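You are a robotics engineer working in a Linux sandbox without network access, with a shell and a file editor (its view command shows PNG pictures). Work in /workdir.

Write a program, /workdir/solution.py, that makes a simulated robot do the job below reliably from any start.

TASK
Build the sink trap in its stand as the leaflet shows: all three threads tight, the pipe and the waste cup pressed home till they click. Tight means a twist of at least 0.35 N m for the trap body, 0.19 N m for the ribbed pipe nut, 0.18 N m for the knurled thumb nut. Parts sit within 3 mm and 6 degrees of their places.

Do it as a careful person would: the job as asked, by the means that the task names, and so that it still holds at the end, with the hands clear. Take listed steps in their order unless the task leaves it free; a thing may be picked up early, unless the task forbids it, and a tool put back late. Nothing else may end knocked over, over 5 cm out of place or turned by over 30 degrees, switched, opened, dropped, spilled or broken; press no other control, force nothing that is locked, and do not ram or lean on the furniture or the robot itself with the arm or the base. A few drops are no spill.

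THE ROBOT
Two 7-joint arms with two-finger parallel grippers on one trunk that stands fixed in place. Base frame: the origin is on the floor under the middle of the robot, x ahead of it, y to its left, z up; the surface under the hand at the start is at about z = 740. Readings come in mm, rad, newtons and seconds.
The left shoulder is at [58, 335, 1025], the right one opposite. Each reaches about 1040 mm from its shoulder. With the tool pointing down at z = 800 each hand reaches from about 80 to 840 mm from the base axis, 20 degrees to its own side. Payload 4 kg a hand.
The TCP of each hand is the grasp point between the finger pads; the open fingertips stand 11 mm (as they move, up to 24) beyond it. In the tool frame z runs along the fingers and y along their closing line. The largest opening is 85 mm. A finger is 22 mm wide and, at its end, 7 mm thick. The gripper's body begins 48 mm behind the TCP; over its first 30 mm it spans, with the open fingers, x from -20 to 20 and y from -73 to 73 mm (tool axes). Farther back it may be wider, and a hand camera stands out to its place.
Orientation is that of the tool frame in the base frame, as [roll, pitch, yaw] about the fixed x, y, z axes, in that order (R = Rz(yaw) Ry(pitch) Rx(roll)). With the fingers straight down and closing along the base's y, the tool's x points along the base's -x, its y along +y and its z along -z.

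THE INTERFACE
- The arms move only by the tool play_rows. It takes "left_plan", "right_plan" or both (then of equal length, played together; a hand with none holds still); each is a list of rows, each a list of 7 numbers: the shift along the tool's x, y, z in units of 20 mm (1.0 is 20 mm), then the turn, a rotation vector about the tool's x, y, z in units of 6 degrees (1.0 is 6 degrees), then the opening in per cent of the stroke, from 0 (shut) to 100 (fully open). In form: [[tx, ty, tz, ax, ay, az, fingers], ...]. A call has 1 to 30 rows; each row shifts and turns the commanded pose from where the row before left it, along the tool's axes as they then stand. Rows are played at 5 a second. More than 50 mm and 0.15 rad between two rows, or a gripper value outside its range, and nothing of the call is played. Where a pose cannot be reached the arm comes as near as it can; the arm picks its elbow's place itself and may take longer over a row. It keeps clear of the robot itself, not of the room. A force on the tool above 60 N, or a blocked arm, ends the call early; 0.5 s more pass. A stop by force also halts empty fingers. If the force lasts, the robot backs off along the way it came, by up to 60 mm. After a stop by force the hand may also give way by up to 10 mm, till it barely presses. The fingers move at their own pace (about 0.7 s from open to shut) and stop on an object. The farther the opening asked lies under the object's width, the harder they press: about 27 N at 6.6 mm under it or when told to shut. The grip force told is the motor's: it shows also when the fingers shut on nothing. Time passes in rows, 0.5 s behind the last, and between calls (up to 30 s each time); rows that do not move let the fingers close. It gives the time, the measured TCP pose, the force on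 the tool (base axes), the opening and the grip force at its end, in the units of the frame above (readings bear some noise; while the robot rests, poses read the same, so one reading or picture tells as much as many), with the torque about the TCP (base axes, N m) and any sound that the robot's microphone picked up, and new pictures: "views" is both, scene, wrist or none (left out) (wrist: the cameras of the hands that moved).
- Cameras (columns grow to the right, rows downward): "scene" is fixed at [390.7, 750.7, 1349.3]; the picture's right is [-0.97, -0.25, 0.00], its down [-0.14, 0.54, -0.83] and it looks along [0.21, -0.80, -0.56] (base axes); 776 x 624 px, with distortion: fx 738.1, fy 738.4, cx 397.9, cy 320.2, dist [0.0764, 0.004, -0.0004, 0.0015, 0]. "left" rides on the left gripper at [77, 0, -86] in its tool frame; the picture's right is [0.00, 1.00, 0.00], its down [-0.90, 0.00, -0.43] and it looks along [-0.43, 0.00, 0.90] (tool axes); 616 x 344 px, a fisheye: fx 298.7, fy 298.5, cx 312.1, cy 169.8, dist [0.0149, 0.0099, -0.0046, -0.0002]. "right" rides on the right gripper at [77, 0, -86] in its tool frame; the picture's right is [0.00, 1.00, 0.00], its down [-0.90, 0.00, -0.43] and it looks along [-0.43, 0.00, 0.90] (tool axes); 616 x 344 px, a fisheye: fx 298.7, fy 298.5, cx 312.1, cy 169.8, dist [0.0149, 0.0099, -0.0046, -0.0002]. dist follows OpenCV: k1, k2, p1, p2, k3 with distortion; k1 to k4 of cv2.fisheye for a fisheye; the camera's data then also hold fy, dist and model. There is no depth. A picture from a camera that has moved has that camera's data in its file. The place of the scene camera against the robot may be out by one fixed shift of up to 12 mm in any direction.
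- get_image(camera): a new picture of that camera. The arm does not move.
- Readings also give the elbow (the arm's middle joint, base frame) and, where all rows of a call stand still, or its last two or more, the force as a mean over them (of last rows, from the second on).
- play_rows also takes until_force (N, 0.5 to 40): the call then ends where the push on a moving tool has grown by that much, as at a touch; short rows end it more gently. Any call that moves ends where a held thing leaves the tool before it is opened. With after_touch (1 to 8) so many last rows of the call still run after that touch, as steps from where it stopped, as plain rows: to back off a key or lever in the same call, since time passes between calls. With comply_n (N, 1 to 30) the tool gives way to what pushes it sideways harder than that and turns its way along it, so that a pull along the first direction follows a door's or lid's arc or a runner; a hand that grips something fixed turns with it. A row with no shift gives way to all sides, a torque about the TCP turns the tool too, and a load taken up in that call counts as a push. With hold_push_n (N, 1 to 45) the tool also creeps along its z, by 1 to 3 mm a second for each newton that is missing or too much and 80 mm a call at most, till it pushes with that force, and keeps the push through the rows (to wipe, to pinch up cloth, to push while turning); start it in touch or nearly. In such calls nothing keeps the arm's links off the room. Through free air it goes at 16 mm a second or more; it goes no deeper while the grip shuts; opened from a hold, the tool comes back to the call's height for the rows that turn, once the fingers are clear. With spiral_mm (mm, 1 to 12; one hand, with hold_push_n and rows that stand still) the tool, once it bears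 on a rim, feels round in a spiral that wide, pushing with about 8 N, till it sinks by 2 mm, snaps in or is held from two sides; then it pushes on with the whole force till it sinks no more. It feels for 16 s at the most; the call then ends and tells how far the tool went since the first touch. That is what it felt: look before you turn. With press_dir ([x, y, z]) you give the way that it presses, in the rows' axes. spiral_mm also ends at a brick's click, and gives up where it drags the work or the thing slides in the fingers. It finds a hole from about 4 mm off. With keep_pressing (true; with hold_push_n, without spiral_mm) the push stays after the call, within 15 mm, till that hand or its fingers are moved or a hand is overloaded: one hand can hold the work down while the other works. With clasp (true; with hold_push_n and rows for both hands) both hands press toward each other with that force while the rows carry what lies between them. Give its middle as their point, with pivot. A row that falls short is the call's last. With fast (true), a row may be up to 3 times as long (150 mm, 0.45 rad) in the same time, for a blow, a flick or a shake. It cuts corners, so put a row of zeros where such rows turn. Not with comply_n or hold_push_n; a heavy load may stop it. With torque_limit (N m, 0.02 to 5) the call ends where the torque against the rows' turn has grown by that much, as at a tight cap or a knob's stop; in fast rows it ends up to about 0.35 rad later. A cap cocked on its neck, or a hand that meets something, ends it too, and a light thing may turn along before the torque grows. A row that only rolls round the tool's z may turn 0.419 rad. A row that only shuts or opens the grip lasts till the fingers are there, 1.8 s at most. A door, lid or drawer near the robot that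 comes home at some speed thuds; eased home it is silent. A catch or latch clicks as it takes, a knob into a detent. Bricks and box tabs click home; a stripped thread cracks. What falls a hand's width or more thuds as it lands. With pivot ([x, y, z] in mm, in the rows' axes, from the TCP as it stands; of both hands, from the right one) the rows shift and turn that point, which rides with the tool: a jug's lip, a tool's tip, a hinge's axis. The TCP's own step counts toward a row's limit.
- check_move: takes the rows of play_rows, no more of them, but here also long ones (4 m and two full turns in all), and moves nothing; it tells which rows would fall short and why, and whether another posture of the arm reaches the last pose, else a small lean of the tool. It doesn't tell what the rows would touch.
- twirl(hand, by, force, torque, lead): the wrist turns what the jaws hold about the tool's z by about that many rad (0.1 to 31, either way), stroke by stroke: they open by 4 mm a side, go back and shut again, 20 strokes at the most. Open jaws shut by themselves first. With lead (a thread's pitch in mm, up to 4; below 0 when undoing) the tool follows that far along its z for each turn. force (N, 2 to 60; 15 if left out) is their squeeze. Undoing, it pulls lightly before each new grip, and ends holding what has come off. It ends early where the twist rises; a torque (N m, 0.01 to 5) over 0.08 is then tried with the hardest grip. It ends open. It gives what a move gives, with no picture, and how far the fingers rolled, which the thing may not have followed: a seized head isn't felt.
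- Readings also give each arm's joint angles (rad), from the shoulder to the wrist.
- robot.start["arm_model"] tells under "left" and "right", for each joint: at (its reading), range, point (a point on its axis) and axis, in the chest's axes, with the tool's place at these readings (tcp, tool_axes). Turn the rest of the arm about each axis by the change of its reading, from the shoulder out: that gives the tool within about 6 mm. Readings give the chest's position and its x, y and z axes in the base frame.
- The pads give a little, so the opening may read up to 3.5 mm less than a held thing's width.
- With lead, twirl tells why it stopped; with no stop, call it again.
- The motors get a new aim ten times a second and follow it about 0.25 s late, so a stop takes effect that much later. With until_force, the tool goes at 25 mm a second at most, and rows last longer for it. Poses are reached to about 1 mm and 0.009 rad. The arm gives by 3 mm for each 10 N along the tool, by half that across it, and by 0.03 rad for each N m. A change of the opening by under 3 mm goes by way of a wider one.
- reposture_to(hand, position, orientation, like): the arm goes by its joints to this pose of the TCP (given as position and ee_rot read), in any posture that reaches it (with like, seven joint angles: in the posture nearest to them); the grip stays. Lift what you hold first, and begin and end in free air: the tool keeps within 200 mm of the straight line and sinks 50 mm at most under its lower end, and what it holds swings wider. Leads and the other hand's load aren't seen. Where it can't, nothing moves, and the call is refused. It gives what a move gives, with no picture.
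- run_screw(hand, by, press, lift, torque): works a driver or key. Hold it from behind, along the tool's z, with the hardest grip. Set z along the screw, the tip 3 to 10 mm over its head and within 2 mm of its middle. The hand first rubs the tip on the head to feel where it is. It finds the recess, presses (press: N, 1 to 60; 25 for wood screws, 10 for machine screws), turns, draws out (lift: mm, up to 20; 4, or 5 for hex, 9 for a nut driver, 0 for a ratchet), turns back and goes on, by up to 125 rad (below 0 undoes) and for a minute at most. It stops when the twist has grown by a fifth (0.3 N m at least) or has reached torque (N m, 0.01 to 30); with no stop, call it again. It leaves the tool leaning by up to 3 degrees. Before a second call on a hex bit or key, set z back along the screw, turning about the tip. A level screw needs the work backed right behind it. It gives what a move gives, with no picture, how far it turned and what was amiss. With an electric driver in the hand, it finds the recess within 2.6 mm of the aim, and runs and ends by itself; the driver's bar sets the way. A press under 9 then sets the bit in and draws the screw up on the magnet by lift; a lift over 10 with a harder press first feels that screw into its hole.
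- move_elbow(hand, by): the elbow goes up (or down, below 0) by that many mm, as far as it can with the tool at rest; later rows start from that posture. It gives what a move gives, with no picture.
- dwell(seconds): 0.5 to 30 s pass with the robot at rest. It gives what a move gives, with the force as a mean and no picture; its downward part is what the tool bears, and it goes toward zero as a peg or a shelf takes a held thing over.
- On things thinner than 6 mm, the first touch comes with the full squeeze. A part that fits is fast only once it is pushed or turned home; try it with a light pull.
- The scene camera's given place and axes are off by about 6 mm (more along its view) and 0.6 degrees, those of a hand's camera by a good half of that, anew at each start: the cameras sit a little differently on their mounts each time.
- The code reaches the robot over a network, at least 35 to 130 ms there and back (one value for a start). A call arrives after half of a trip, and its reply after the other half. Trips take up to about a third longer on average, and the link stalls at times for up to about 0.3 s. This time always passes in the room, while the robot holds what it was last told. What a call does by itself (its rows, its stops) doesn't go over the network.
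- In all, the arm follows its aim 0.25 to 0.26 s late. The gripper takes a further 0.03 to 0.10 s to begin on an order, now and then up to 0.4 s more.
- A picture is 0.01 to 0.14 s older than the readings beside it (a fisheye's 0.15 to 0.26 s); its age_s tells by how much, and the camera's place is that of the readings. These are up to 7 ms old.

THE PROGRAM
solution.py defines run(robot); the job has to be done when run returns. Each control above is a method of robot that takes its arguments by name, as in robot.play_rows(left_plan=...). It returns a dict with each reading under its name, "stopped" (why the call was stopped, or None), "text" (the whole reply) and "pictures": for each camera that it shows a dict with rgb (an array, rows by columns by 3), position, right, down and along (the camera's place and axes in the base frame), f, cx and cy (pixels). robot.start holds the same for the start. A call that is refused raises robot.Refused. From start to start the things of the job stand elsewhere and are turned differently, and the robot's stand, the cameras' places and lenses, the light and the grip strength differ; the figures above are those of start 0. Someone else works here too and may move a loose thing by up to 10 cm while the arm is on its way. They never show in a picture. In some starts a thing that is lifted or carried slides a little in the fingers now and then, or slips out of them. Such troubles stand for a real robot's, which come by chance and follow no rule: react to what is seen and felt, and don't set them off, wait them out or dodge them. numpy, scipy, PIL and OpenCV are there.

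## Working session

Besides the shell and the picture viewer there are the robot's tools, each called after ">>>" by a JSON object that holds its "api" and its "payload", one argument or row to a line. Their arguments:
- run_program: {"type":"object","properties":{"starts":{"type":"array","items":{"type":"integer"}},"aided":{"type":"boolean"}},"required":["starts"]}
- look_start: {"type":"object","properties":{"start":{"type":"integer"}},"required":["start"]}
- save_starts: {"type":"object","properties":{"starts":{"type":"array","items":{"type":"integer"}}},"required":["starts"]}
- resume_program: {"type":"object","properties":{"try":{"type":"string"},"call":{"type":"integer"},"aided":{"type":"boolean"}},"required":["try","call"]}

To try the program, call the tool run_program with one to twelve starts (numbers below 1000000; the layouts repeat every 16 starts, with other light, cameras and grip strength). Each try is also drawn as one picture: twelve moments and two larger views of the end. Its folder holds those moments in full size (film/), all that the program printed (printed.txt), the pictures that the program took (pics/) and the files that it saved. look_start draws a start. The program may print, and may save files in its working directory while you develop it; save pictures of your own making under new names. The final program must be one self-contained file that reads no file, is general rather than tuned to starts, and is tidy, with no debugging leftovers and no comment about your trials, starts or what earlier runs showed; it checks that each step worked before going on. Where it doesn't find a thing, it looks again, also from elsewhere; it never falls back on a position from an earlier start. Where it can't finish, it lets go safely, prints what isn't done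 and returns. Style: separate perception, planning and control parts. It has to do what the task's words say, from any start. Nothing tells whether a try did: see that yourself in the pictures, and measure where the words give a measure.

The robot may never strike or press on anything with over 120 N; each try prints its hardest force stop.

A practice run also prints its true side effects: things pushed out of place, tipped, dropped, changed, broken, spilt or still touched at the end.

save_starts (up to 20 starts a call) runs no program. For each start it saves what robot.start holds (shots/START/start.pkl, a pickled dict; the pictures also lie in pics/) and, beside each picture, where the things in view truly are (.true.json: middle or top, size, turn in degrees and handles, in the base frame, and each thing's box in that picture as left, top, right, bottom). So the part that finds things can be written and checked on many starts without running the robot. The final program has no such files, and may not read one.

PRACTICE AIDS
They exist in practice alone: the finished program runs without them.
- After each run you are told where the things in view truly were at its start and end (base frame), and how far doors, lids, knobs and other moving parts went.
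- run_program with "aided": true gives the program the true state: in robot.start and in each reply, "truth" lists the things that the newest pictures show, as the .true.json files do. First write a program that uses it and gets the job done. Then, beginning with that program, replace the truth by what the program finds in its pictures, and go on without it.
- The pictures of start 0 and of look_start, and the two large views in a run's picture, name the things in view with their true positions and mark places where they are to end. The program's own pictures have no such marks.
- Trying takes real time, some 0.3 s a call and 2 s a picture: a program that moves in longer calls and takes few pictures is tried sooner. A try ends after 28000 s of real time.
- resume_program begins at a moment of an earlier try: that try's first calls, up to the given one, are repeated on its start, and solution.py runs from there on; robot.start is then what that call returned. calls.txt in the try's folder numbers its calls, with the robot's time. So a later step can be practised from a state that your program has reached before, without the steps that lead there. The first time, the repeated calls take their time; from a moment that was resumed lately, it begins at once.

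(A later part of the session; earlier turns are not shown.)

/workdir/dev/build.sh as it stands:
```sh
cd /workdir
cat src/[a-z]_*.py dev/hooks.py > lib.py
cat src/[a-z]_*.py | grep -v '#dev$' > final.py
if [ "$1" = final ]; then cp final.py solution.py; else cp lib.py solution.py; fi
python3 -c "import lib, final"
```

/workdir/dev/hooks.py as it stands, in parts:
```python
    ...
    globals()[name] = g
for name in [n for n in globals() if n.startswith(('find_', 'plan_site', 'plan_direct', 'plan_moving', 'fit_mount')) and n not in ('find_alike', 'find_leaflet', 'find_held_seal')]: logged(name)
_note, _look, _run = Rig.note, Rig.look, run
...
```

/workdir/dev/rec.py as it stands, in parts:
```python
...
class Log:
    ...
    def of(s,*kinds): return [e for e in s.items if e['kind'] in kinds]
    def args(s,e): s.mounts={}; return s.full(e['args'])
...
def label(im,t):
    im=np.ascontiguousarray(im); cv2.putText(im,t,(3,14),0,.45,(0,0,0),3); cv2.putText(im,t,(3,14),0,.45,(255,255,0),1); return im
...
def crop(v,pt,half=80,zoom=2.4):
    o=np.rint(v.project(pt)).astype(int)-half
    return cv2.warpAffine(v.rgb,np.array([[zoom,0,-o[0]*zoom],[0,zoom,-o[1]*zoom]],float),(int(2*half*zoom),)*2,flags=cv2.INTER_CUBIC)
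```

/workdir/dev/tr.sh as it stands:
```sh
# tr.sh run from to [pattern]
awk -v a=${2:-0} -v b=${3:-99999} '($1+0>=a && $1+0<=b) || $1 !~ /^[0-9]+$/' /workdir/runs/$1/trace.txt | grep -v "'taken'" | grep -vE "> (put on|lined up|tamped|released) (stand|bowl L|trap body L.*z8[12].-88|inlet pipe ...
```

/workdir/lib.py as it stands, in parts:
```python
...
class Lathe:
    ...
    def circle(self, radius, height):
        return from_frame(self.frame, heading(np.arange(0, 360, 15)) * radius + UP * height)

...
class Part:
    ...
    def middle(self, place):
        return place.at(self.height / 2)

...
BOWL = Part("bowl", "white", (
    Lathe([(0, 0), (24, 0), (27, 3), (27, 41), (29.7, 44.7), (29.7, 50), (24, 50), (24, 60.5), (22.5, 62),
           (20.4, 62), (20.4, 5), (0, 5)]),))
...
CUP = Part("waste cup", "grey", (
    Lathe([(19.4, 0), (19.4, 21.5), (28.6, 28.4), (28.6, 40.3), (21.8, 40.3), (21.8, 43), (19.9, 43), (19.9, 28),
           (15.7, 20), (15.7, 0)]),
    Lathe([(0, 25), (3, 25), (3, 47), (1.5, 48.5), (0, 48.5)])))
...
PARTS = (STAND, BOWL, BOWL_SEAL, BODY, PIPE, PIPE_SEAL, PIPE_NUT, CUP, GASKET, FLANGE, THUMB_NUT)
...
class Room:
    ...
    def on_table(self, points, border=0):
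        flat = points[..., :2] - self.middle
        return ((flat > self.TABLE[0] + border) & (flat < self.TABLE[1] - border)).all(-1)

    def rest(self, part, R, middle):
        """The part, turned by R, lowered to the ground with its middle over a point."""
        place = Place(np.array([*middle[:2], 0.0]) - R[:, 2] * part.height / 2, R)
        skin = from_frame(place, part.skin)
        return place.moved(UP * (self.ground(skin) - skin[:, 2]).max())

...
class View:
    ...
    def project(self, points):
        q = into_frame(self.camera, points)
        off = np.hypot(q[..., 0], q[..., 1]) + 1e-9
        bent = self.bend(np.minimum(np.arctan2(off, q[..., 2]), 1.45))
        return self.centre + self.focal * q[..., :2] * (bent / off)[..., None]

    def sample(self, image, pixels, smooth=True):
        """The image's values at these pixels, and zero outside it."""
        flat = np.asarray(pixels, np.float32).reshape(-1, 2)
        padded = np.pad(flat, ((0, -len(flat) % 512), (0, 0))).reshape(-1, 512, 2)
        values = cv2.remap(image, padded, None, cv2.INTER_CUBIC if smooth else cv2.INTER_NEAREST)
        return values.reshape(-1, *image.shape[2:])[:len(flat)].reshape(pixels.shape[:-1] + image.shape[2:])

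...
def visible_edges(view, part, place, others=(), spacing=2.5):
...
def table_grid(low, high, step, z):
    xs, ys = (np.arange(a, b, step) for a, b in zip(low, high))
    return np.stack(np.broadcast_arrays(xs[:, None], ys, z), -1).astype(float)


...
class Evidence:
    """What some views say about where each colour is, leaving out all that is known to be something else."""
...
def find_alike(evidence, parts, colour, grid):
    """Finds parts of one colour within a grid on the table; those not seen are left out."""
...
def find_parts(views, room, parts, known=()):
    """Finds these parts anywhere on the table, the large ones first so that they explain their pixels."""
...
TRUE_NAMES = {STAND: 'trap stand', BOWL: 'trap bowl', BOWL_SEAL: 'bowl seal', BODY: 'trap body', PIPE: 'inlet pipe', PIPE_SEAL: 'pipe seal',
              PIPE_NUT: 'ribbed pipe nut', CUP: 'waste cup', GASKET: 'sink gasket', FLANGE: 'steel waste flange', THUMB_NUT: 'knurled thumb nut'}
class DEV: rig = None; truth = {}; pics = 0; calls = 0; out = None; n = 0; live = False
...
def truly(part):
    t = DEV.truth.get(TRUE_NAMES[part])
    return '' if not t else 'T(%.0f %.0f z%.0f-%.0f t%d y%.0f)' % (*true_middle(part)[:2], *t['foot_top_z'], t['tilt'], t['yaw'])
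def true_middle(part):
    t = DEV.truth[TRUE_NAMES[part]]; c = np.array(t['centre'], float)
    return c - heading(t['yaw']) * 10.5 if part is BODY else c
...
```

```bash
cd /workdir && cat > w/q1.py <<'E'
import sys; sys.path[:0]=['/workdir/dev']
from rec import *
ims=[]
for run in ('035_start37','035_start44','035_start47'):
    L=Log(run)
    for e in L.of('find_again'):
        views,room,part,place,others=L.args(e)
        if part.is_seal:
            out=L.out(e); v=views[-1]
            g=table_grid(out.p[:2]-45,out.p[:2]+45,0.3,754)
            im=v.sample(v.rgb,v.project(g))[::-1,::-1].copy()
            for k in (-6,6): cv2.line(im,(int(150+k/0.3),0),(int(150+k/0.3),12),(255,0,255),1)
            ims.append(label(im,run[4:]+part.name))
print(len(ims))
while len(ims)%3: ims.append(ims[0]*0)
cv2.imwrite('w/o.png',np.vstack([np.hstack(ims[i:i+3]) for i in range(0,len(ims),3)])[...,::-1])
E
python3 w/q1.py
```

```text
9Traceback (most recent call last):
  File "/workdir/w/q1.py", line 16, in <module>
    cv2.imwrite('w/o.png',np.vstack([np.hstack(ims[i:i+3]) for i in range(0,len(ims),3)])[...,::-1])
                          ~~~~~~~~~^^^^^^^^^^^^^^^^^^^^^^^^^^^^^^^^^^^^^^^^^^^^^^^^^^^^^^
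    return _nx.concatenate(arrs, 0, dtype=dtype, casting=casting)
           ~~~~~~~~~~~~~~~^^^^^^^^^^^^^^^^^^^^^^^^^^^^^^^^^^^^^^^
ValueError: all the input array dimensions except for the concatenation axis must match exactly, but along dimension 1, the array at index 0 has size 901 and the array at index 1 has size 900
```

View /workdir/w/o.png

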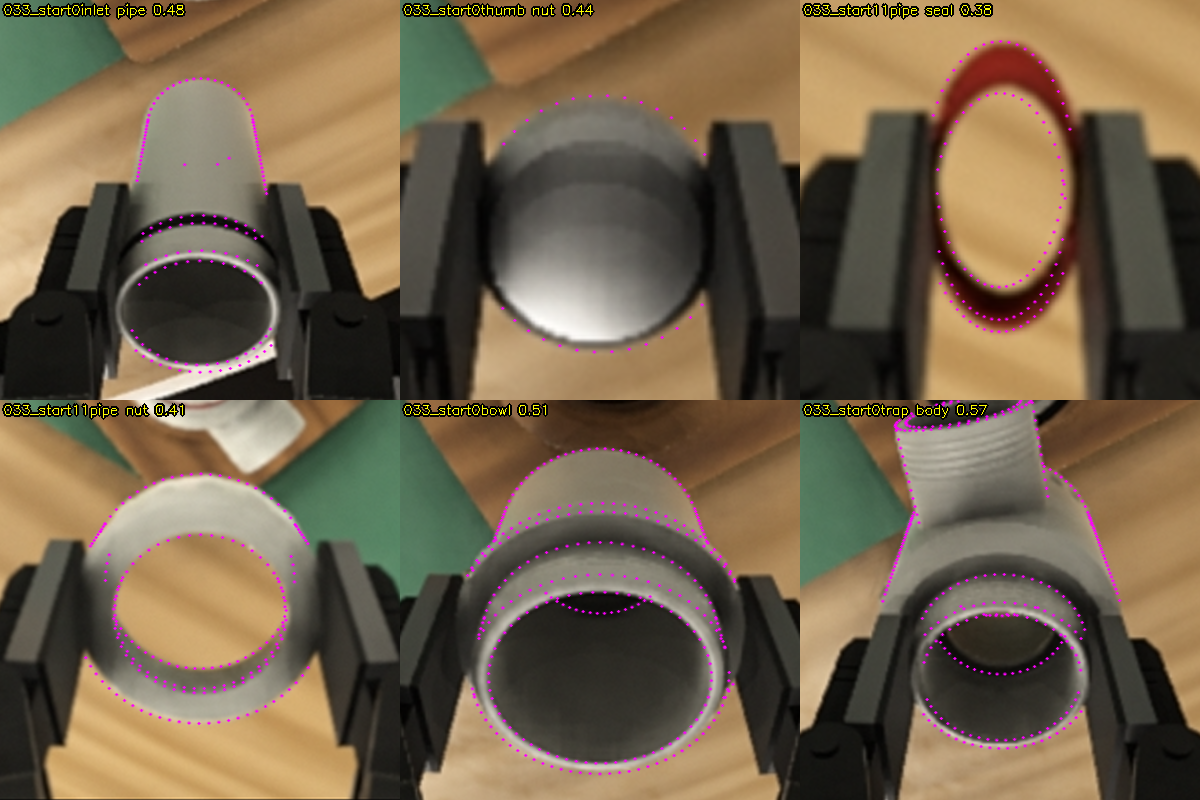

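```bash
cd /workdir && sed -i 's/\[::-1,::-1\].copy()/[:300,:300][::-1,::-1].copy()/' w/q1.py && python3 w/q1.py
```

```text
9
```

View /workdir/w/o.png

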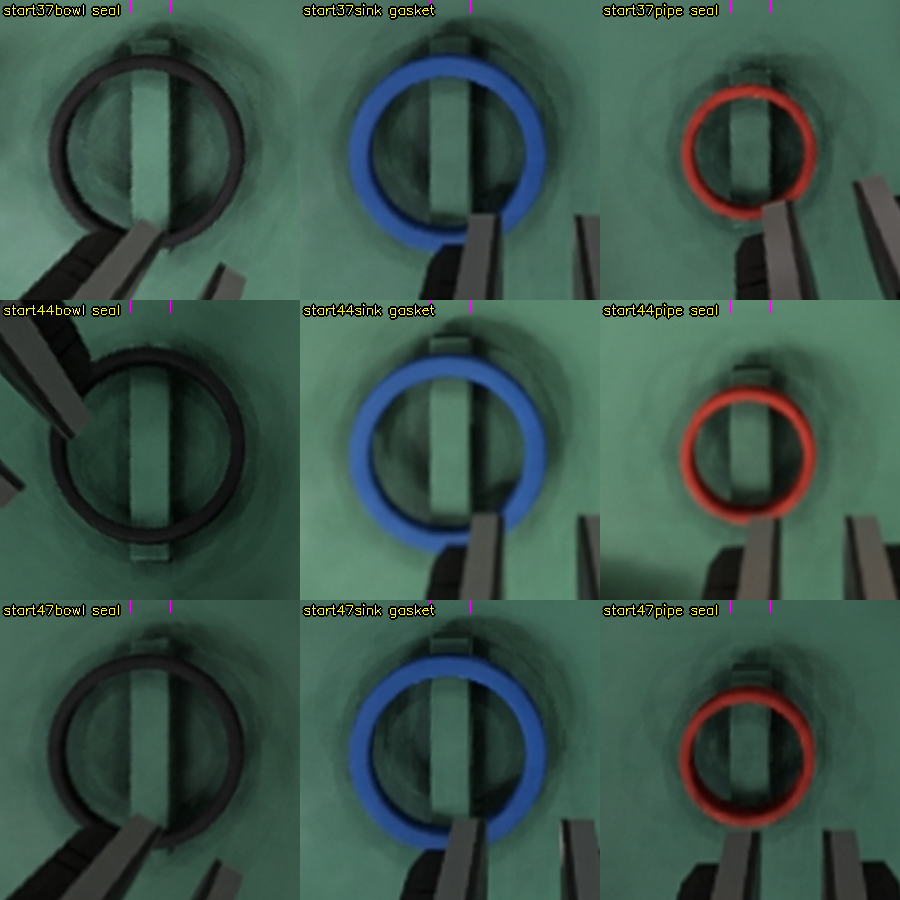

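```bash
cd /workdir; for s in 33 35 41; do W=200 sh dev/tr.sh 035_start$s 0 110 'found|located waste|mount'; echo; done | grep -E 'cup|flange|thumb|^$'; for d in runs/034_* runs/035_*; do grep -h found $d/trace.txt | head -11; done | sed -E 's/.*found ([a-z ]+) (L.*|None).*/\1 \2/; s/L\(.*\) //' | awk '{e=$NF; s=$(NF-1); n=$0; sub(/ a[-0-9]+ .*/,"",n); sub(/^e/,"",e); sub(/^s/,"",s); E[n]=E[n]" "e; S[n]=S[n]" "s} END{for(k in E) print k, "\n  e",E[k],"\n  s",S[k]}'
```

```text
 34 #15 found waste cup L([771. -159.7 747.4] t7.6 y0) a13437 s0.68 e0.51
 34 #15 found waste flange L([535.3 -129.9 748.1] t0.9 y0) a16537 s0.88 e0.76
 34 #15 found thumb nut L([678.7 -153.1 748.6] t1.1 y-0) a5054 s0.72 e0.74
 84 #28 found waste cup L([772.5 -160. 746.5] t6.4 y0) a13725 s0.69 e0.51

 35 #15 found waste cup L([791.6 -435.8 746.8] t4.1 y0) a9776 s0.74 e0.49
 35 #15 found waste flange L([522.5 -89.5 748.5] t0.8 y0) a16525 s0.87 e0.75
 35 #15 found thumb nut L([709.2 -432.3 747.6] t2.3 y0) a2599 s0.64 e0.68
 85 #28 found waste cup L([800. -445.4 790.] t173.9 y180) a6852 s0.60 e0.36
 108 #41 found waste cup L([788.7 -433.4 747.4] t8.9 y0) a7153 s0.64 e0.44
 108 #41 > located waste cup None err T(792 -435 z747-795 t0 y-132)
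 108 #41 > located waste flange L([522.5 -89.5 748.5] t0.8 y0) err [0.5 -1.6 2.] T(522 -88 z747-762 t0 y153)

 34 #15 found waste cup L([693.9 -394.2 747.] t6.7 y0) a9706 s0.72 e0.49
 34 #15 found waste flange L([614. -177.7 748.3] t1.4 y0) a15852 s0.91 e0.77
 34 #15 found thumb nut L([782.5 -241.9 748.7] t0.6 y0) a3815 s0.74 e0.66
 84 #28 found waste cup L([694.7 -395. 746.8] t5.1 y-0) a9085 s0.71 e0.51
 106 #41 found waste cup L([694.4 -392.9 746.9] t8.9 y0) a11607 s0.74 e0.47
 106 #41 > located waste cup None err T(696 -398 z747-795 t0 y-16)
 106 #41 > located waste flange L([614. -177.7 748.3] t1.4 y0) err [1. 1.1 1.8] T(613 -179 z747-762 t0 y-116)

bowl None 
  e  None 
  s  bowl
stand 
  e  0.65 0.66 0.62 0.60 0.47 0.64 0.62 0.64 0.66 0.64 0.62 0.61 0.60 0.61 0.57 0.70 0.66 0.67 0.59 0.69 0.67 0.65 0.62 0.63 
  s  0.43 0.42 0.71 0.70 0.52 0.51 0.54 0.45 0.31 0.31 0.37 0.46 0.37 0.68 0.52 0.48 0.60 0.42 0.45 0.46 0.32 0.51 0.39 0.47
sink gasket 
  e  0.80 0.82 0.75 0.75 0.53 0.76 0.76 0.79 0.77 0.83 0.75 0.78 0.75 0.73 0.72 0.79 0.78 0.78 0.73 0.82 0.83 0.74 0.79 0.79 
  s  0.82 0.85 0.86 0.80 0.71 0.86 0.84 0.83 0.90 0.85 0.84 0.83 0.86 0.87 0.84 0.85 0.83 0.85 0.87 0.84 0.85 0.80 0.87 0.87
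bowl seal None 
  e  None 
  s  eal
trap body 
  e  0.70 0.70 0.69 0.59 0.53 0.65 0.65 0.67 0.71 0.70 0.69 0.65 0.36 0.62 0.56 0.58 0.68 0.71 0.57 0.70 0.70 0.70 0.70 0.71 
  s  0.59 0.57 0.59 0.58 0.55 0.62 0.61 0.57 0.77 0.61 0.58 0.70 0.65 0.58 0.54 0.55 0.62 0.64 0.58 0.55 0.58 0.61 0.63 0.65
pipe seal 
  e  0.76 0.79 0.74 0.73 0.57 0.74 0.74 0.77 0.72 0.78 0.69 0.74 0.71 0.67 0.65 0.74 0.74 0.75 0.65 0.80 0.77 0.71 0.75 0.75 
  s  0.70 0.73 0.70 0.67 0.53 0.65 0.70 0.70 0.65 0.64 0.67 0.65 0.61 0.66 0.61 0.67 0.68 0.64 0.62 0.64 0.69 0.60 0.74 0.69
waste flange 
  e  0.84 0.83 0.82 0.77 0.63 0.85 0.84 0.83 0.81 0.85 0.82 0.85 0.76 0.75 0.78 0.89 0.82 0.85 0.77 0.86 0.87 0.78 0.85 0.86 
  s  0.90 0.83 0.89 0.84 0.84 0.83 0.91 0.91 0.85 0.89 0.92 0.93 0.88 0.87 0.91 0.82 0.78 0.88 0.91 0.91 0.89 0.86 0.84 0.79
bowl seal 
  e  0.79 0.82 0.80 0.75 0.59 0.73 0.78 0.81 0.79 0.77 0.76 0.79 0.76 0.77 0.79 0.77 0.81 0.74 0.80 0.76 0.76 0.71 0.73 
  s  0.40 0.40 0.42 0.40 0.31 0.55 0.34 0.29 0.53 0.43 0.32 0.27 0.24 0.38 0.67 0.45 0.55 0.34 0.46 0.50 0.38 0.50 0.62
thumb nut 
  e  0.77 0.81 0.74 0.76 0.53 0.75 0.72 0.74 0.79 0.78 0.64 0.57 0.74 0.68 0.69 0.78 0.70 0.73 0.66 0.78 0.81 0.72 0.71 0.83 
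  s  0.69 0.65 0.67 0.71 0.55 0.70 0.30 0.90 0.72 0.67 0.34 0.37 0.72 0.64 0.68 0.66 0.59 0.37 0.74 0.55 0.70 0.70 0.35 0.35
inlet pipe 
  e  0.72 0.70 0.68 0.62 0.54 0.65 0.59 0.69 0.72 0.72 0.65 0.61 0.62 0.65 0.56 0.73 0.69 0.67 0.59 0.67 0.70 0.67 0.62 0.67 
  s  0.68 0.55 0.58 0.55 0.61 0.61 0.47 0.77 0.67 0.56 0.50 0.67 0.68 0.52 0.55 0.56 0.66 0.57 0.63 0.31 0.61 0.51 0.54 0.50
waste cup 
  e  0.68 0.70 0.45 0.55 0.46 0.63 0.62 0.61 0.64 0.67 0.61 0.55 0.51 0.49 0.52 0.63 0.65 0.69 0.49 0.73 0.63 0.61 0.60 0.64 
  s  0.76 0.69 0.72 0.73 0.68 0.71 0.71 0.73 0.68 0.73 0.72 0.71 0.68 0.74 0.70 0.72 0.68 0.70 0.72 0.69 0.75 0.71 0.72 0.73
pipe nut 
  e  0.87 0.82 0.80 0.77 0.58 0.81 0.77 0.80 0.86 0.89 0.77 0.72 0.71 0.76 0.66 0.82 0.81 0.79 0.76 0.88 0.88 0.74 0.81 0.81 
  s  0.69 0.54 0.67 0.64 0.66 0.72 0.70 0.72 0.71 0.70 0.67 0.80 0.60 0.63 0.64 0.71 0.61 0.68 0.65 0.72 0.70 0.62 0.70 0.66
bowl 
  e  0.72 0.69 0.20 0.62 0.48 0.71 0.69 0.71 0.72 0.70 0.60 0.62 0.63 0.53 0.75 0.68 0.73 0.62 0.70 0.70 0.66 0.22 0.74 
  s  0.58 0.45 0.42 0.49 0.56 0.55 0.53 0.53 0.73 0.46 0.55 0.66 0.49 0.55 0.54 0.46 0.61 0.54 0.46 0.49 0.33 0.69 0.62
```

```bash
cd /workdir && for r in 034_start18 035_start33 035_start45 035_start35 034_start20; do echo "-- $r"; W=170 sh dev/tr.sh $r 0 112 'found.*(None|e0.[0-4])|located.*(None|bowl L|body)|mount'; done; grep -l 'found bowl None' runs/03[45]*/trace.txt;  grep -l 'found bowl seal None' runs/03[45]*/trace.txt
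```

```text
-- 034_start18
 35 #15 found bowl L([984.9 192.4 738.9] t7.8 y0) a107 s0.42 e0.20
 35 #15 found waste cup L([486.3 186. 752.3] t7.4 y-0) a12944 s0.72 e0.45
 85 #28 found bowl None
 85 #28 found waste cup L([489.4 183.4 753.9] t13.3 y1) a13030 s0.74 e0.47
 110 #41 > located bowl L([490.5 185. 746.1] t11.9 y0) err [0.2 -0.6 1.5] T(484 186 z737-814 t12 y117)
 110 #41 > located trap body L([704.4 285.5 748.7] t0.6 y179) err [0.6 -1.5 1.7] T(703 287 z747-815 t0 y179)
-- 035_start33
 34 #15 found trap body L([478.9 225.4 807.8] t171.1 y153) a14731 s0.65 e0.36
 112 #41 > located bowl L([650.3 457.1 748.5] t0.3 y-0) err [1.3 0. 1.5] T(649 457 z747-809 t0 y-68)
 112 #41 > located trap body L([489.3 224.2 747.7] t10.3 y156) err [-0.3 0.5 4.2] T(484 224 z735-819 t10 y156)
 112 #41 > located waste cup None err T(773 -163 z747-795 t0 y122)
-- 035_start45
 36 #15 found bowl L([867.3 164.3 772.3] t97.1 y-75) a432 s0.69 e0.22
 87 #28 > located bowl L([354.7 122.9 740.9] t0.1 y-0) err [-0.3 0.9 0.9] T(355 122 z740-802 t0 y161)
 87 #28 > located trap body L([542.6 214.9 748.4] t0.2 y86) err [-0.6 1.5 1.4] T(543 214 z747-815 t0 y86)
 112 #47 mount [-1.1 0.6 -5.6 -0.2 0.2 -0.2] [-1.9 1.3 -5. -0.1 0.2 -0.3] [655. 171.2 753.9] [0.7 0.7 0.8 0.6 0.7 0.7]
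 112 #47 mount [0. -0.9 -1.9 -0.2 0. 0.2] [-0.6 -0.8 -0.6 -0.1 0.3 0.2] [600. -258.9 754.] [0.8 0.7 0.7 0.8 0.7 0.8]
-- 035_start35
 35 #15 found waste cup L([791.6 -435.8 746.8] t4.1 y0) a9776 s0.74 e0.49
 85 #28 found waste cup L([800. -445.4 790.] t173.9 y180) a6852 s0.60 e0.36
 108 #41 found waste cup L([788.7 -433.4 747.4] t8.9 y0) a7153 s0.64 e0.44
 108 #41 > located bowl L([511.8 6.5 749.1] t0.8 y-0) err [0.1 -1.2 2.1] T(512 8 z747-809 t0 y-11)
 108 #41 > located trap body L([521.7 233.8 748.3] t0.5 y-29) err [0.2 -1.2 1.3] T(522 235 z747-815 t0 y-29)
 108 #41 > located waste cup None err T(792 -435 z747-795 t0 y-132)
-- 034_start20
 35 #15 found bowl L([718.7 -41.5 747.] t0.9 y-0) a16235 s0.56 e0.48
 35 #15 found waste cup L([701.8 -390.8 746.4] t7.3 y0) a9132 s0.68 e0.46
 35 #15 found stand L([557.7 -167.3 747.2] t1.0 y85) a66891 s0.52 e0.47
 85 #28 found waste cup L([701. -390.5 746.5] t8.7 y0) a8924 s0.68 e0.46
 85 #28 found stand L([557.6 -167.7 747.5] t0.9 y85) a66504 s0.52 e0.47
runs/034_start18/trace.txt
runs/034_start29/trace.txt
runs/035_start36/trace.txt
```

```bash
cd /workdir && cat dev/data.py | sed -n 1,200p | grep -n "def " ; cat > w/q2.py <<'E'
import sys,os; sys.path[:0]=['/workdir/dev']
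os.environ['TRACE']='1'
from rec import *
ims=[]
for run,part in (('035_start41',CUP),('035_start33',CUP),('034_start18',BOWL)):
    L=Log(run)
    e=L.of('find_parts')[0]
    views,room,parts,known=L.args(e)
    DEV.truth=e['truth']
    if TRUE_NAMES[part] not in DEV.truth: DEV.truth=L.of('find_parts')[-1]['truth']
    m=true_middle(part); t=DEV.truth[TRUE_NAMES[part]]; print(t)
    pl=room.rest(part,np.eye(3),m)
    for v in views:
        px=v.project(m)
        if (px>0).all() and (px<v.size).all():
            im=crop(v,m,40,3.7)
            E=visible_edges(v,part,pl); o=np.rint(px).astype(int)-40
            for p in E.pixels: cv2.circle(im,tuple(np.int32((p-o)*3.7)),1,(255,0,255),-1)
            ims.append(label(im,run[4:]+part.name))
while len(ims)%4: ims.append(ims[0]*0)
cv2.imwrite('w/o.png',np.vstack([np.hstack(ims[i:i+4]) for i in range(0,len(ims),4)])[...,::-1])
E
python3 w/q2.py
```

```text
2:def load(run):
6:def mont(ims,cols,path,scale=1):
16:def view(e,mounts):
19:def fview(png,mount,opening=85):
24:def tplace(t):
28:def overlay(v,items,zoom=4,box=None,half=60):
{'name': 'waste cup', 'centre': [696.0, -398.0, 771.0], 'size': [57.0, 57.0, 48.0], 'yaw': -16.0, 'tilt': 0, 'foot_top_z': [747.0, 795.0]}
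{'name': 'waste cup', 'centre': [773.0, -163.0, 771.0], 'size': [57.0, 57.0, 48.0], 'yaw': 122.0, 'tilt': 0, 'foot_top_z': [747.0, 795.0]}
{'name': 'trap bowl', 'centre': [484.0, 186.0, 775.0], 'size': [59.0, 59.0, 62.0], 'yaw': 117.0, 'tilt': 12, 'foot_top_z': [737.0, 814.0]}
```

View /workdir/w/o.png

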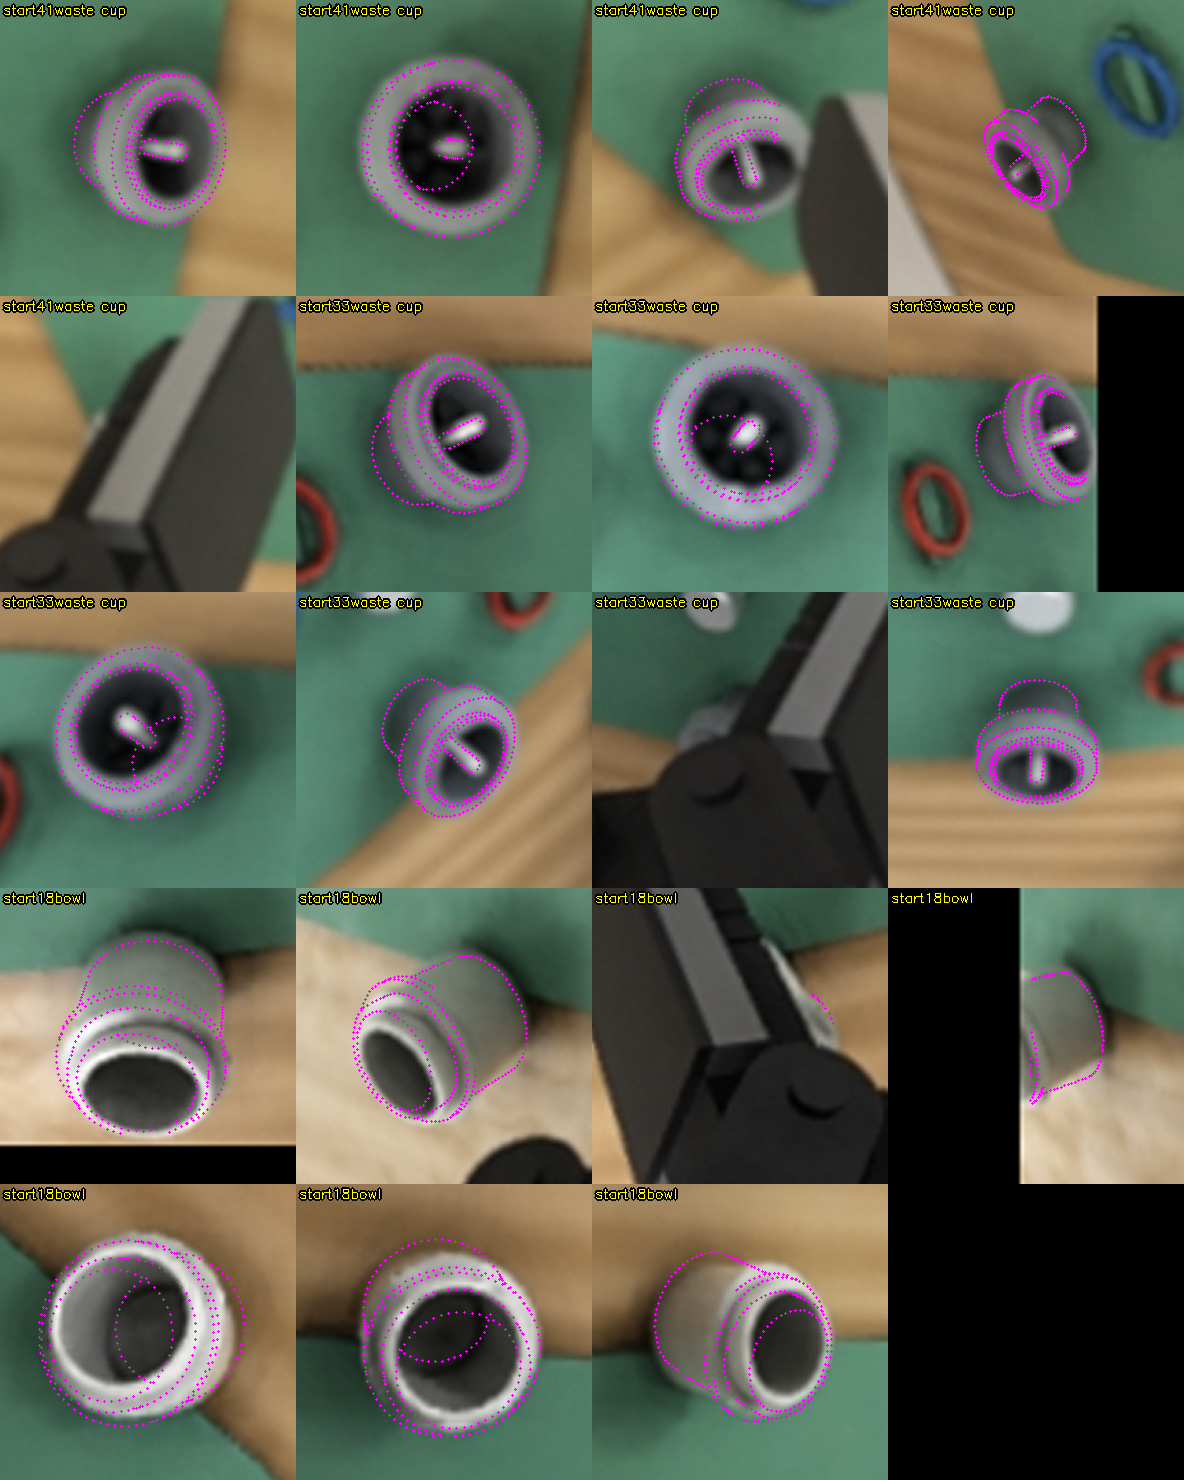

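```bash
cd /workdir && cat > w/q3.py <<'E'
# survey test on recorded first surveys
import sys,os,time,glob; sys.path[:0]=['/workdir/dev']
from rec import *
from multiprocessing import Pool
def one(run):
    L=Log(run); e=L.of('find_parts')[0]
    views,room,parts,known=L.args(e)
    truth={}
    for x in L.items[::-1]:
        if x['call']<50: truth.update(x['truth'])
    DEV.truth=truth; log={}
    lib.trace=lambda *a: log.__setitem__(a[1],a[2]) if a[0]=='  found' else None
    t=time.process_time(); found=lib.find_parts(views,room,parts,known); t=time.process_time()-t
    s=''
    for p in PARTS:
        if TRUE_NAMES[p] not in truth: continue
        sg=log.get(p.name); T=truth[TRUE_NAMES[p]]
        if sg is None: s+=' | %s None'%p.name; continue
        err=np.linalg.norm(p.middle(sg.place)-true_middle(p)); dt=abs(sg.place.tilt-T['tilt'])
        if p not in found or err>4.5 or dt>4: s+=' | %s %s err %.0f tilt %.0f/%d e%.2f s%.2f'%(p.name,'' if p in found else 'UNSURE',err,sg.place.tilt,T['tilt'],sg.edges,sg.share)
    return '%s %.0fs minedge %.2f'%(run,t,min(x.edges for x in log.values() if x))+s
runs=sys.argv[1:] or [os.path.basename(d) for d in sorted(glob.glob('runs/03[4-9]_*')+glob.glob('runs/0[4-9]?_*'))]
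with Pool(2) as P:
    for r in P.imap(one,runs): print(r,flush=True)
E
sed -i "s/n not in ('find_alike', 'find_leaflet', 'find_held_seal')/n not in ('find_alike', 'find_leaflet', 'find_tower')/" dev/hooks.py; sh dev/build.sh; OMP_NUM_THREADS=1 python3 w/q3.py
```

```text
034_start16 26s minedge 0.65
034_start17 28s minedge 0.67
034_start18 24s minedge 0.20 | bowl UNSURE err 497 tilt 8/12 e0.20 s0.42 | waste cup UNSURE err 583 tilt 7/0 e0.45 s0.72
034_start19 26s minedge 0.56 | waste cup  err 2 tilt 4/0 e0.56 s0.74
034_start20 28s minedge 0.46 | stand UNSURE err 3 tilt 1/0 e0.47 s0.52 | bowl UNSURE err 2 tilt 1/0 e0.49 s0.57 | waste cup UNSURE err 3 tilt 9/0 e0.46 s0.67 | thumb nut  err 2 tilt 6/0 e0.53 s0.55
034_start21 29s minedge 0.40 | bowl UNSURE err 440 tilt 8/0 e0.40 s0.63 | waste cup UNSURE err 314 tilt 6/0 e0.46 s0.86
034_start23 27s minedge 0.59 | thumb nut  err 1 tilt 74/78 e0.72 s0.30
034_start24 25s minedge 0.60 | waste cup  err 3 tilt 4/0 e0.60 s0.73
034_start25 22s minedge 0.64
034_start27 23s minedge 0.65
034_start29 25s minedge 0.61 | bowl None | thumb nut  err 2 tilt 2/180 e0.64 s0.34
034_start30 27s minedge 0.57 | waste cup  err 1 tilt 6/0 e0.57 s0.70 | thumb nut  err 3 tilt 1/180 e0.57 s0.37
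035_start33 28s minedge 0.36 | trap body UNSURE err 3 tilt 171/10 e0.36 s0.65 | waste cup UNSURE err 1 tilt 8/0 e0.51 s0.68
035_start35 30s minedge 0.49 | waste cup UNSURE err 2 tilt 5/0 e0.49 s0.73
035_start36 29s minedge 0.52 | bowl seal None | waste cup  err 2 tilt 6/0 e0.52 s0.70 | thumb nut  err 2 tilt 4/0 e0.69 s0.68
035_start37 26s minedge 0.59
035_start38 30s minedge 0.65
035_start39 30s minedge 0.67 | thumb nut  err 1 tilt 73/78 e0.73 s0.28
035_start41 29s minedge 0.49 | waste cup UNSURE err 2 tilt 7/0 e0.49 s0.72
035_start42 30s minedge 0.67
035_start43 26s minedge 0.65
035_start44 29s minedge 0.20 | bowl UNSURE err 526 tilt 98/0 e0.20 s0.63
035_start45 28s minedge 0.22 | bowl UNSURE err 514 tilt 97/0 e0.22 s0.69 | waste cup  err 1 tilt 4/0 e0.60 s0.73
035_start47 29s minedge 0.63
```

```bash
cd /workdir && cat > w/q4.py <<'E'
import sys,os,time,glob; sys.path[:0]=['/workdir/dev']
from rec import *
ims=[]
for run in sys.argv[1:]:
    L=Log(run); e=L.of('find_parts')[0]
    views,room,parts,known=L.args(e)
    truth={}
    for x in L.items[::-1]:
        if x['call']<50: truth.update(x['truth'])
    DEV.truth=truth
    print(run,{p.name:truly(p) for p in PARTS if p.colour in('white','grey')})
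    ev=Evidence(views,room,[]); grid=table_grid(room.middle + room.TABLE[0], room.middle + room.TABLE[1], 4.0, 0)
    heat=ev.heat('pale',grid)*room.on_table(grid,15)
    im=cv2.resize(cv2.cvtColor(np.uint8((heat[::-1,::-1]+1).clip(0,2)*127),cv2.COLOR_GRAY2RGB),None,fx=2,fy=2)
    for p in PARTS:
        if p.colour in('white','grey'):
            m=(true_middle(p)-grid[0,0])/4; cv2.putText(im,p.name.split()[-1][:4],(int(2*(heat.shape[1]-m[1]))+10,int(2*(heat.shape[0]-m[0]))),0,.4,(255,255,0),1)
    ims.append(label(im[:400,:594],run))
    old=lib.best_sighting
    def bs(evidence,part,matches,*a):
        r=old(evidence,part,matches,*a); print('   ',part.name,'rough %.0f'%matches[0][0],r); return r
    lib.best_sighting=bs
    if len(ims)<3: lib.find_alike(ev,[p for p in PARTS if p.colour in('white','grey')],'pale',grid)
    lib.best_sighting=old
cv2.imwrite('w/o.png',np.vstack([np.hstack(ims[i:i+2]) for i in range(0,len(ims),2)])[...,::-1])
E
OMP_NUM_THREADS=1 python3 w/q4.py 034_start18 034_start21 035_start44 035_start45
```

```text
034_start18 {'bowl': 'T(484 186 z737-814 t12 y117)', 'trap body': 'T(703 287 z747-815 t0 y179)', 'inlet pipe': 'T(771 134 z747-825 t0 y50)', 'pipe nut': 'T(669 -160 z747-766 t0 y93)', 'waste cup': 'T(693 -358 z747-795 t0 y-171)', 'waste flange': 'T(792 -329 z747-762 t0 y7)', 'thumb nut': 'T(778 -201 z747-778 t0 y53)'}
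    pipe nut rough 7211 L([ 669.7 -160.5  748.7] t1.2 y0) a8428 s0.67 e0.80
    waste flange rough 6687 L([ 670.7 -161.7  746.8] t7.4 y0) a7162 s0.37 e0.55
    waste flange rough 10197 L([ 793.5 -329.4  748.8] t0.9 y0) a11150 s0.89 e0.83
    bowl rough 13593 L([707.9 288.6 748.1] t6.7 y-0) a15304 s0.60 e0.47
    trap body rough 15180 L([704.4 285.5 748.7] t0.6 y179) a17962 s0.61 e0.72
    waste cup rough 12590 L([698.8 281.7 741.8] t9.2 y-0) a12814 s0.70 e0.38
    waste flange rough 11762 L([704.1 284.7 745.8] t3.0 y-0) a10749 s0.70 e0.48
    inlet pipe rough 6621 L([771.9 133.3 749.2] t0.1 y-0) a7804 s0.58 e0.68
    waste cup rough 11893 L([486.3 186.1 752.3] t7.4 y-0) a12960 s0.72 e0.45
    waste flange rough 10659 L([486.7 192.5 754.2] t33.4 y-70) a11636 s0.69 e0.40
    thumb nut rough 3492 L([ 779.4 -201.9  748.3] t0.7 y0) a3840 s0.67 e0.74
    waste cup rough 9136 L([ 693.1 -355.3  747.8] t5.5 y0) a10284 s0.74 e0.58
    waste flange rough 8460 L([ 690.9 -372.9  761.1] t42.6 y71) a9263 s0.73 e0.48
    bowl rough 138 L([940.8 206.4 769.3] t90.1 y134) a102 s0.41 e0.18
    trap body rough 165 L([996.9 163.5 765.8] t85.1 y82) a178 s0.80 e0.22
    inlet pipe rough 166 L([985.9 139.1 755. ] t89.3 y99) a150 s0.61 e0.26
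    pipe nut rough 149 L([984.3 192.9 739. ] t0.3 y0) a144 s0.70 e0.20
    waste cup rough 128 L([966.1 218.5 755.5] t65.4 y-89) a-81 s-0.18 e0.30
    bowl rough 118 L([984.9 192.4 738.9] t7.8 y0) a107 s0.42 e0.20
    trap body rough 164 L([947.2 167.  765.9] t87.2 y96) a138 s0.63 e0.29
    inlet pipe rough 163 L([976.  212.  758.1] t94.7 y-62) a115 s0.52 e0.24
    pipe nut rough 119 L([993.  194.1 740.2] t1.1 y-0) a121 s0.51 e0.19
    trap body rough 147 L([982.8 190.5 740.2] t2.8 y-60) a90 s0.32 e0.13
    inlet pipe rough 141 L([1041.5  160.8  755.6] t89.6 y142) a140 s0.70 e0.25
034_start21 {'bowl': 'T(776 -82 z747-809 t0 y4)', 'trap body': 'T(538 287 z747-815 t0 y-100)', 'inlet pipe': 'T(702 201 z747-825 t0 y-158)', 'pipe nut': 'T(594 -190 z747-766 t0 y18)', 'waste cup': 'T(754 -395 z747-795 t0 y-102)', 'waste flange': 'T(381 -124 z740-755 t0 y-56)', 'thumb nut': 'T(534 -15 z747-778 t0 y-167)'}
    inlet pipe rough 8631 L([701.7 200.  749.3] t0.2 y-0) a10232 s0.61 e0.65
    bowl rough 12179 L([775.7 -83.  749.8] t0.4 y-0) a14556 s0.55 e0.70
    waste cup rough 15838 L([780.  -80.2 753.2] t5.6 y-0) a15985 s0.86 e0.46
    waste flange rough 14392 L([780.8 -84.7 746.8] t13.5 y0) a15793 s0.81 e0.48
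    bowl rough 14854 L([533.1 289.8 748.9] t8.3 y0) a16890 s0.63 e0.40
    trap body rough 14797 L([537.4 286.2 749.1] t0.5 y-100) a19165 s0.62 e0.64
    waste cup rough 12576 L([539.1 277.5 793.1] t166.4 y-179) a11420 s0.72 e0.40
    waste flange rough 11321 L([537.2 287.9 746.2] t10.5 y0) a11973 s0.70 e0.41
    pipe nut rough 6693 L([ 593.3 -191.1  748.8] t1.2 y-0) a7345 s0.72 e0.81
    bowl rough 12892 L([550.8 307.4 780.3] t98.2 y68) a14420 s0.56 e0.29
    trap body rough 14265 L([537.4 286.2 749.1] t0.5 y-100) a19165 s0.62 e0.64
    waste cup rough 11332 L([555.  287.6 772.5] t88.8 y-148) a12002 s0.71 e0.32
    waste cup rough 6961 L([ 753.9 -394.7  747.4] t2.4 y0) a8078 s0.70 e0.66
    waste flange rough 6701 L([ 762.5 -400.6  759.9] t32.7 y171) a7465 s0.73 e0.55
    thumb nut rough 2556 L([533.4 -16.7 748.4] t0.5 y-0) a2871 s0.68 e0.74
    waste flange rough 6795 L([ 380.7 -126.4  741. ] t0.3 y0) a7170 s0.83 e0.85
    bowl rough 272 L([944.3 134.3 771.5] t92.9 y-74) a221 s0.47 e0.28
    trap body rough 302 L([938.3 146.9 766. ] t87.5 y90) a256 s0.73 e0.27
    inlet pipe rough 309 L([984.8 179.5 758.1] t92.1 y179) a303 s0.70 e0.15
    pipe nut rough 296 L([942.8 189.4 764.7] t91.1 y106) a255 s0.66 e0.32
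    waste cup rough 227 L([960.6 195.  758. ] t71.6 y-95) a159 s0.35 e0.31
    thumb nut rough 222 L([966.9 183.4 740.1] t0.5 y-0) a215 s0.62 e0.28
    bowl rough 215 L([942.1 175.4 768.4] t88.8 y-26) a204 s0.70 e0.14
    trap body rough 299 L([938.4 146.5 764. ] t83.6 y90) a248 s0.70 e0.26
    inlet pipe rough 295 L([996.7 116.6 754.3] t88.5 y-71) a292 s0.73 e0.21
    pipe nut rough 270 L([981.6 170.5 739.7] t0.5 y-0) a250 s0.61 e0.18
035_start44 {'bowl': 'T(410 17 z740-802 t0 y-147)', 'trap body': 'T(790 295 z747-815 t0 y-174)', 'inlet pipe': 'T(632 117 z747-825 t0 y137)', 'pipe nut': 'T(444 -255 z740-759 t0 y131)', 'waste cup': 'T(777 -52 z747-795 t0 y40)', 'waste flange': 'T(434 -109 z740-755 t0 y103)', 'thumb nut': 'T(512 -213 z747-778 t0 y175)'}
035_start45 {'bowl': 'T(355 122 z740-802 t0 y161)', 'trap body': 'T(543 214 z747-815 t0 y86)', 'inlet pipe': 'T(614 351 z747-825 t0 y-24)', 'pipe nut': 'T(605 -111 z747-766 t0 y156)', 'waste cup': 'T(424 -75 z740-788 t0 y34)', 'waste flange': 'T(701 -261 z747-762 t0 y-85)', 'thumb nut': 'T(392 -197 z740-771 t180 y-59)'}
```

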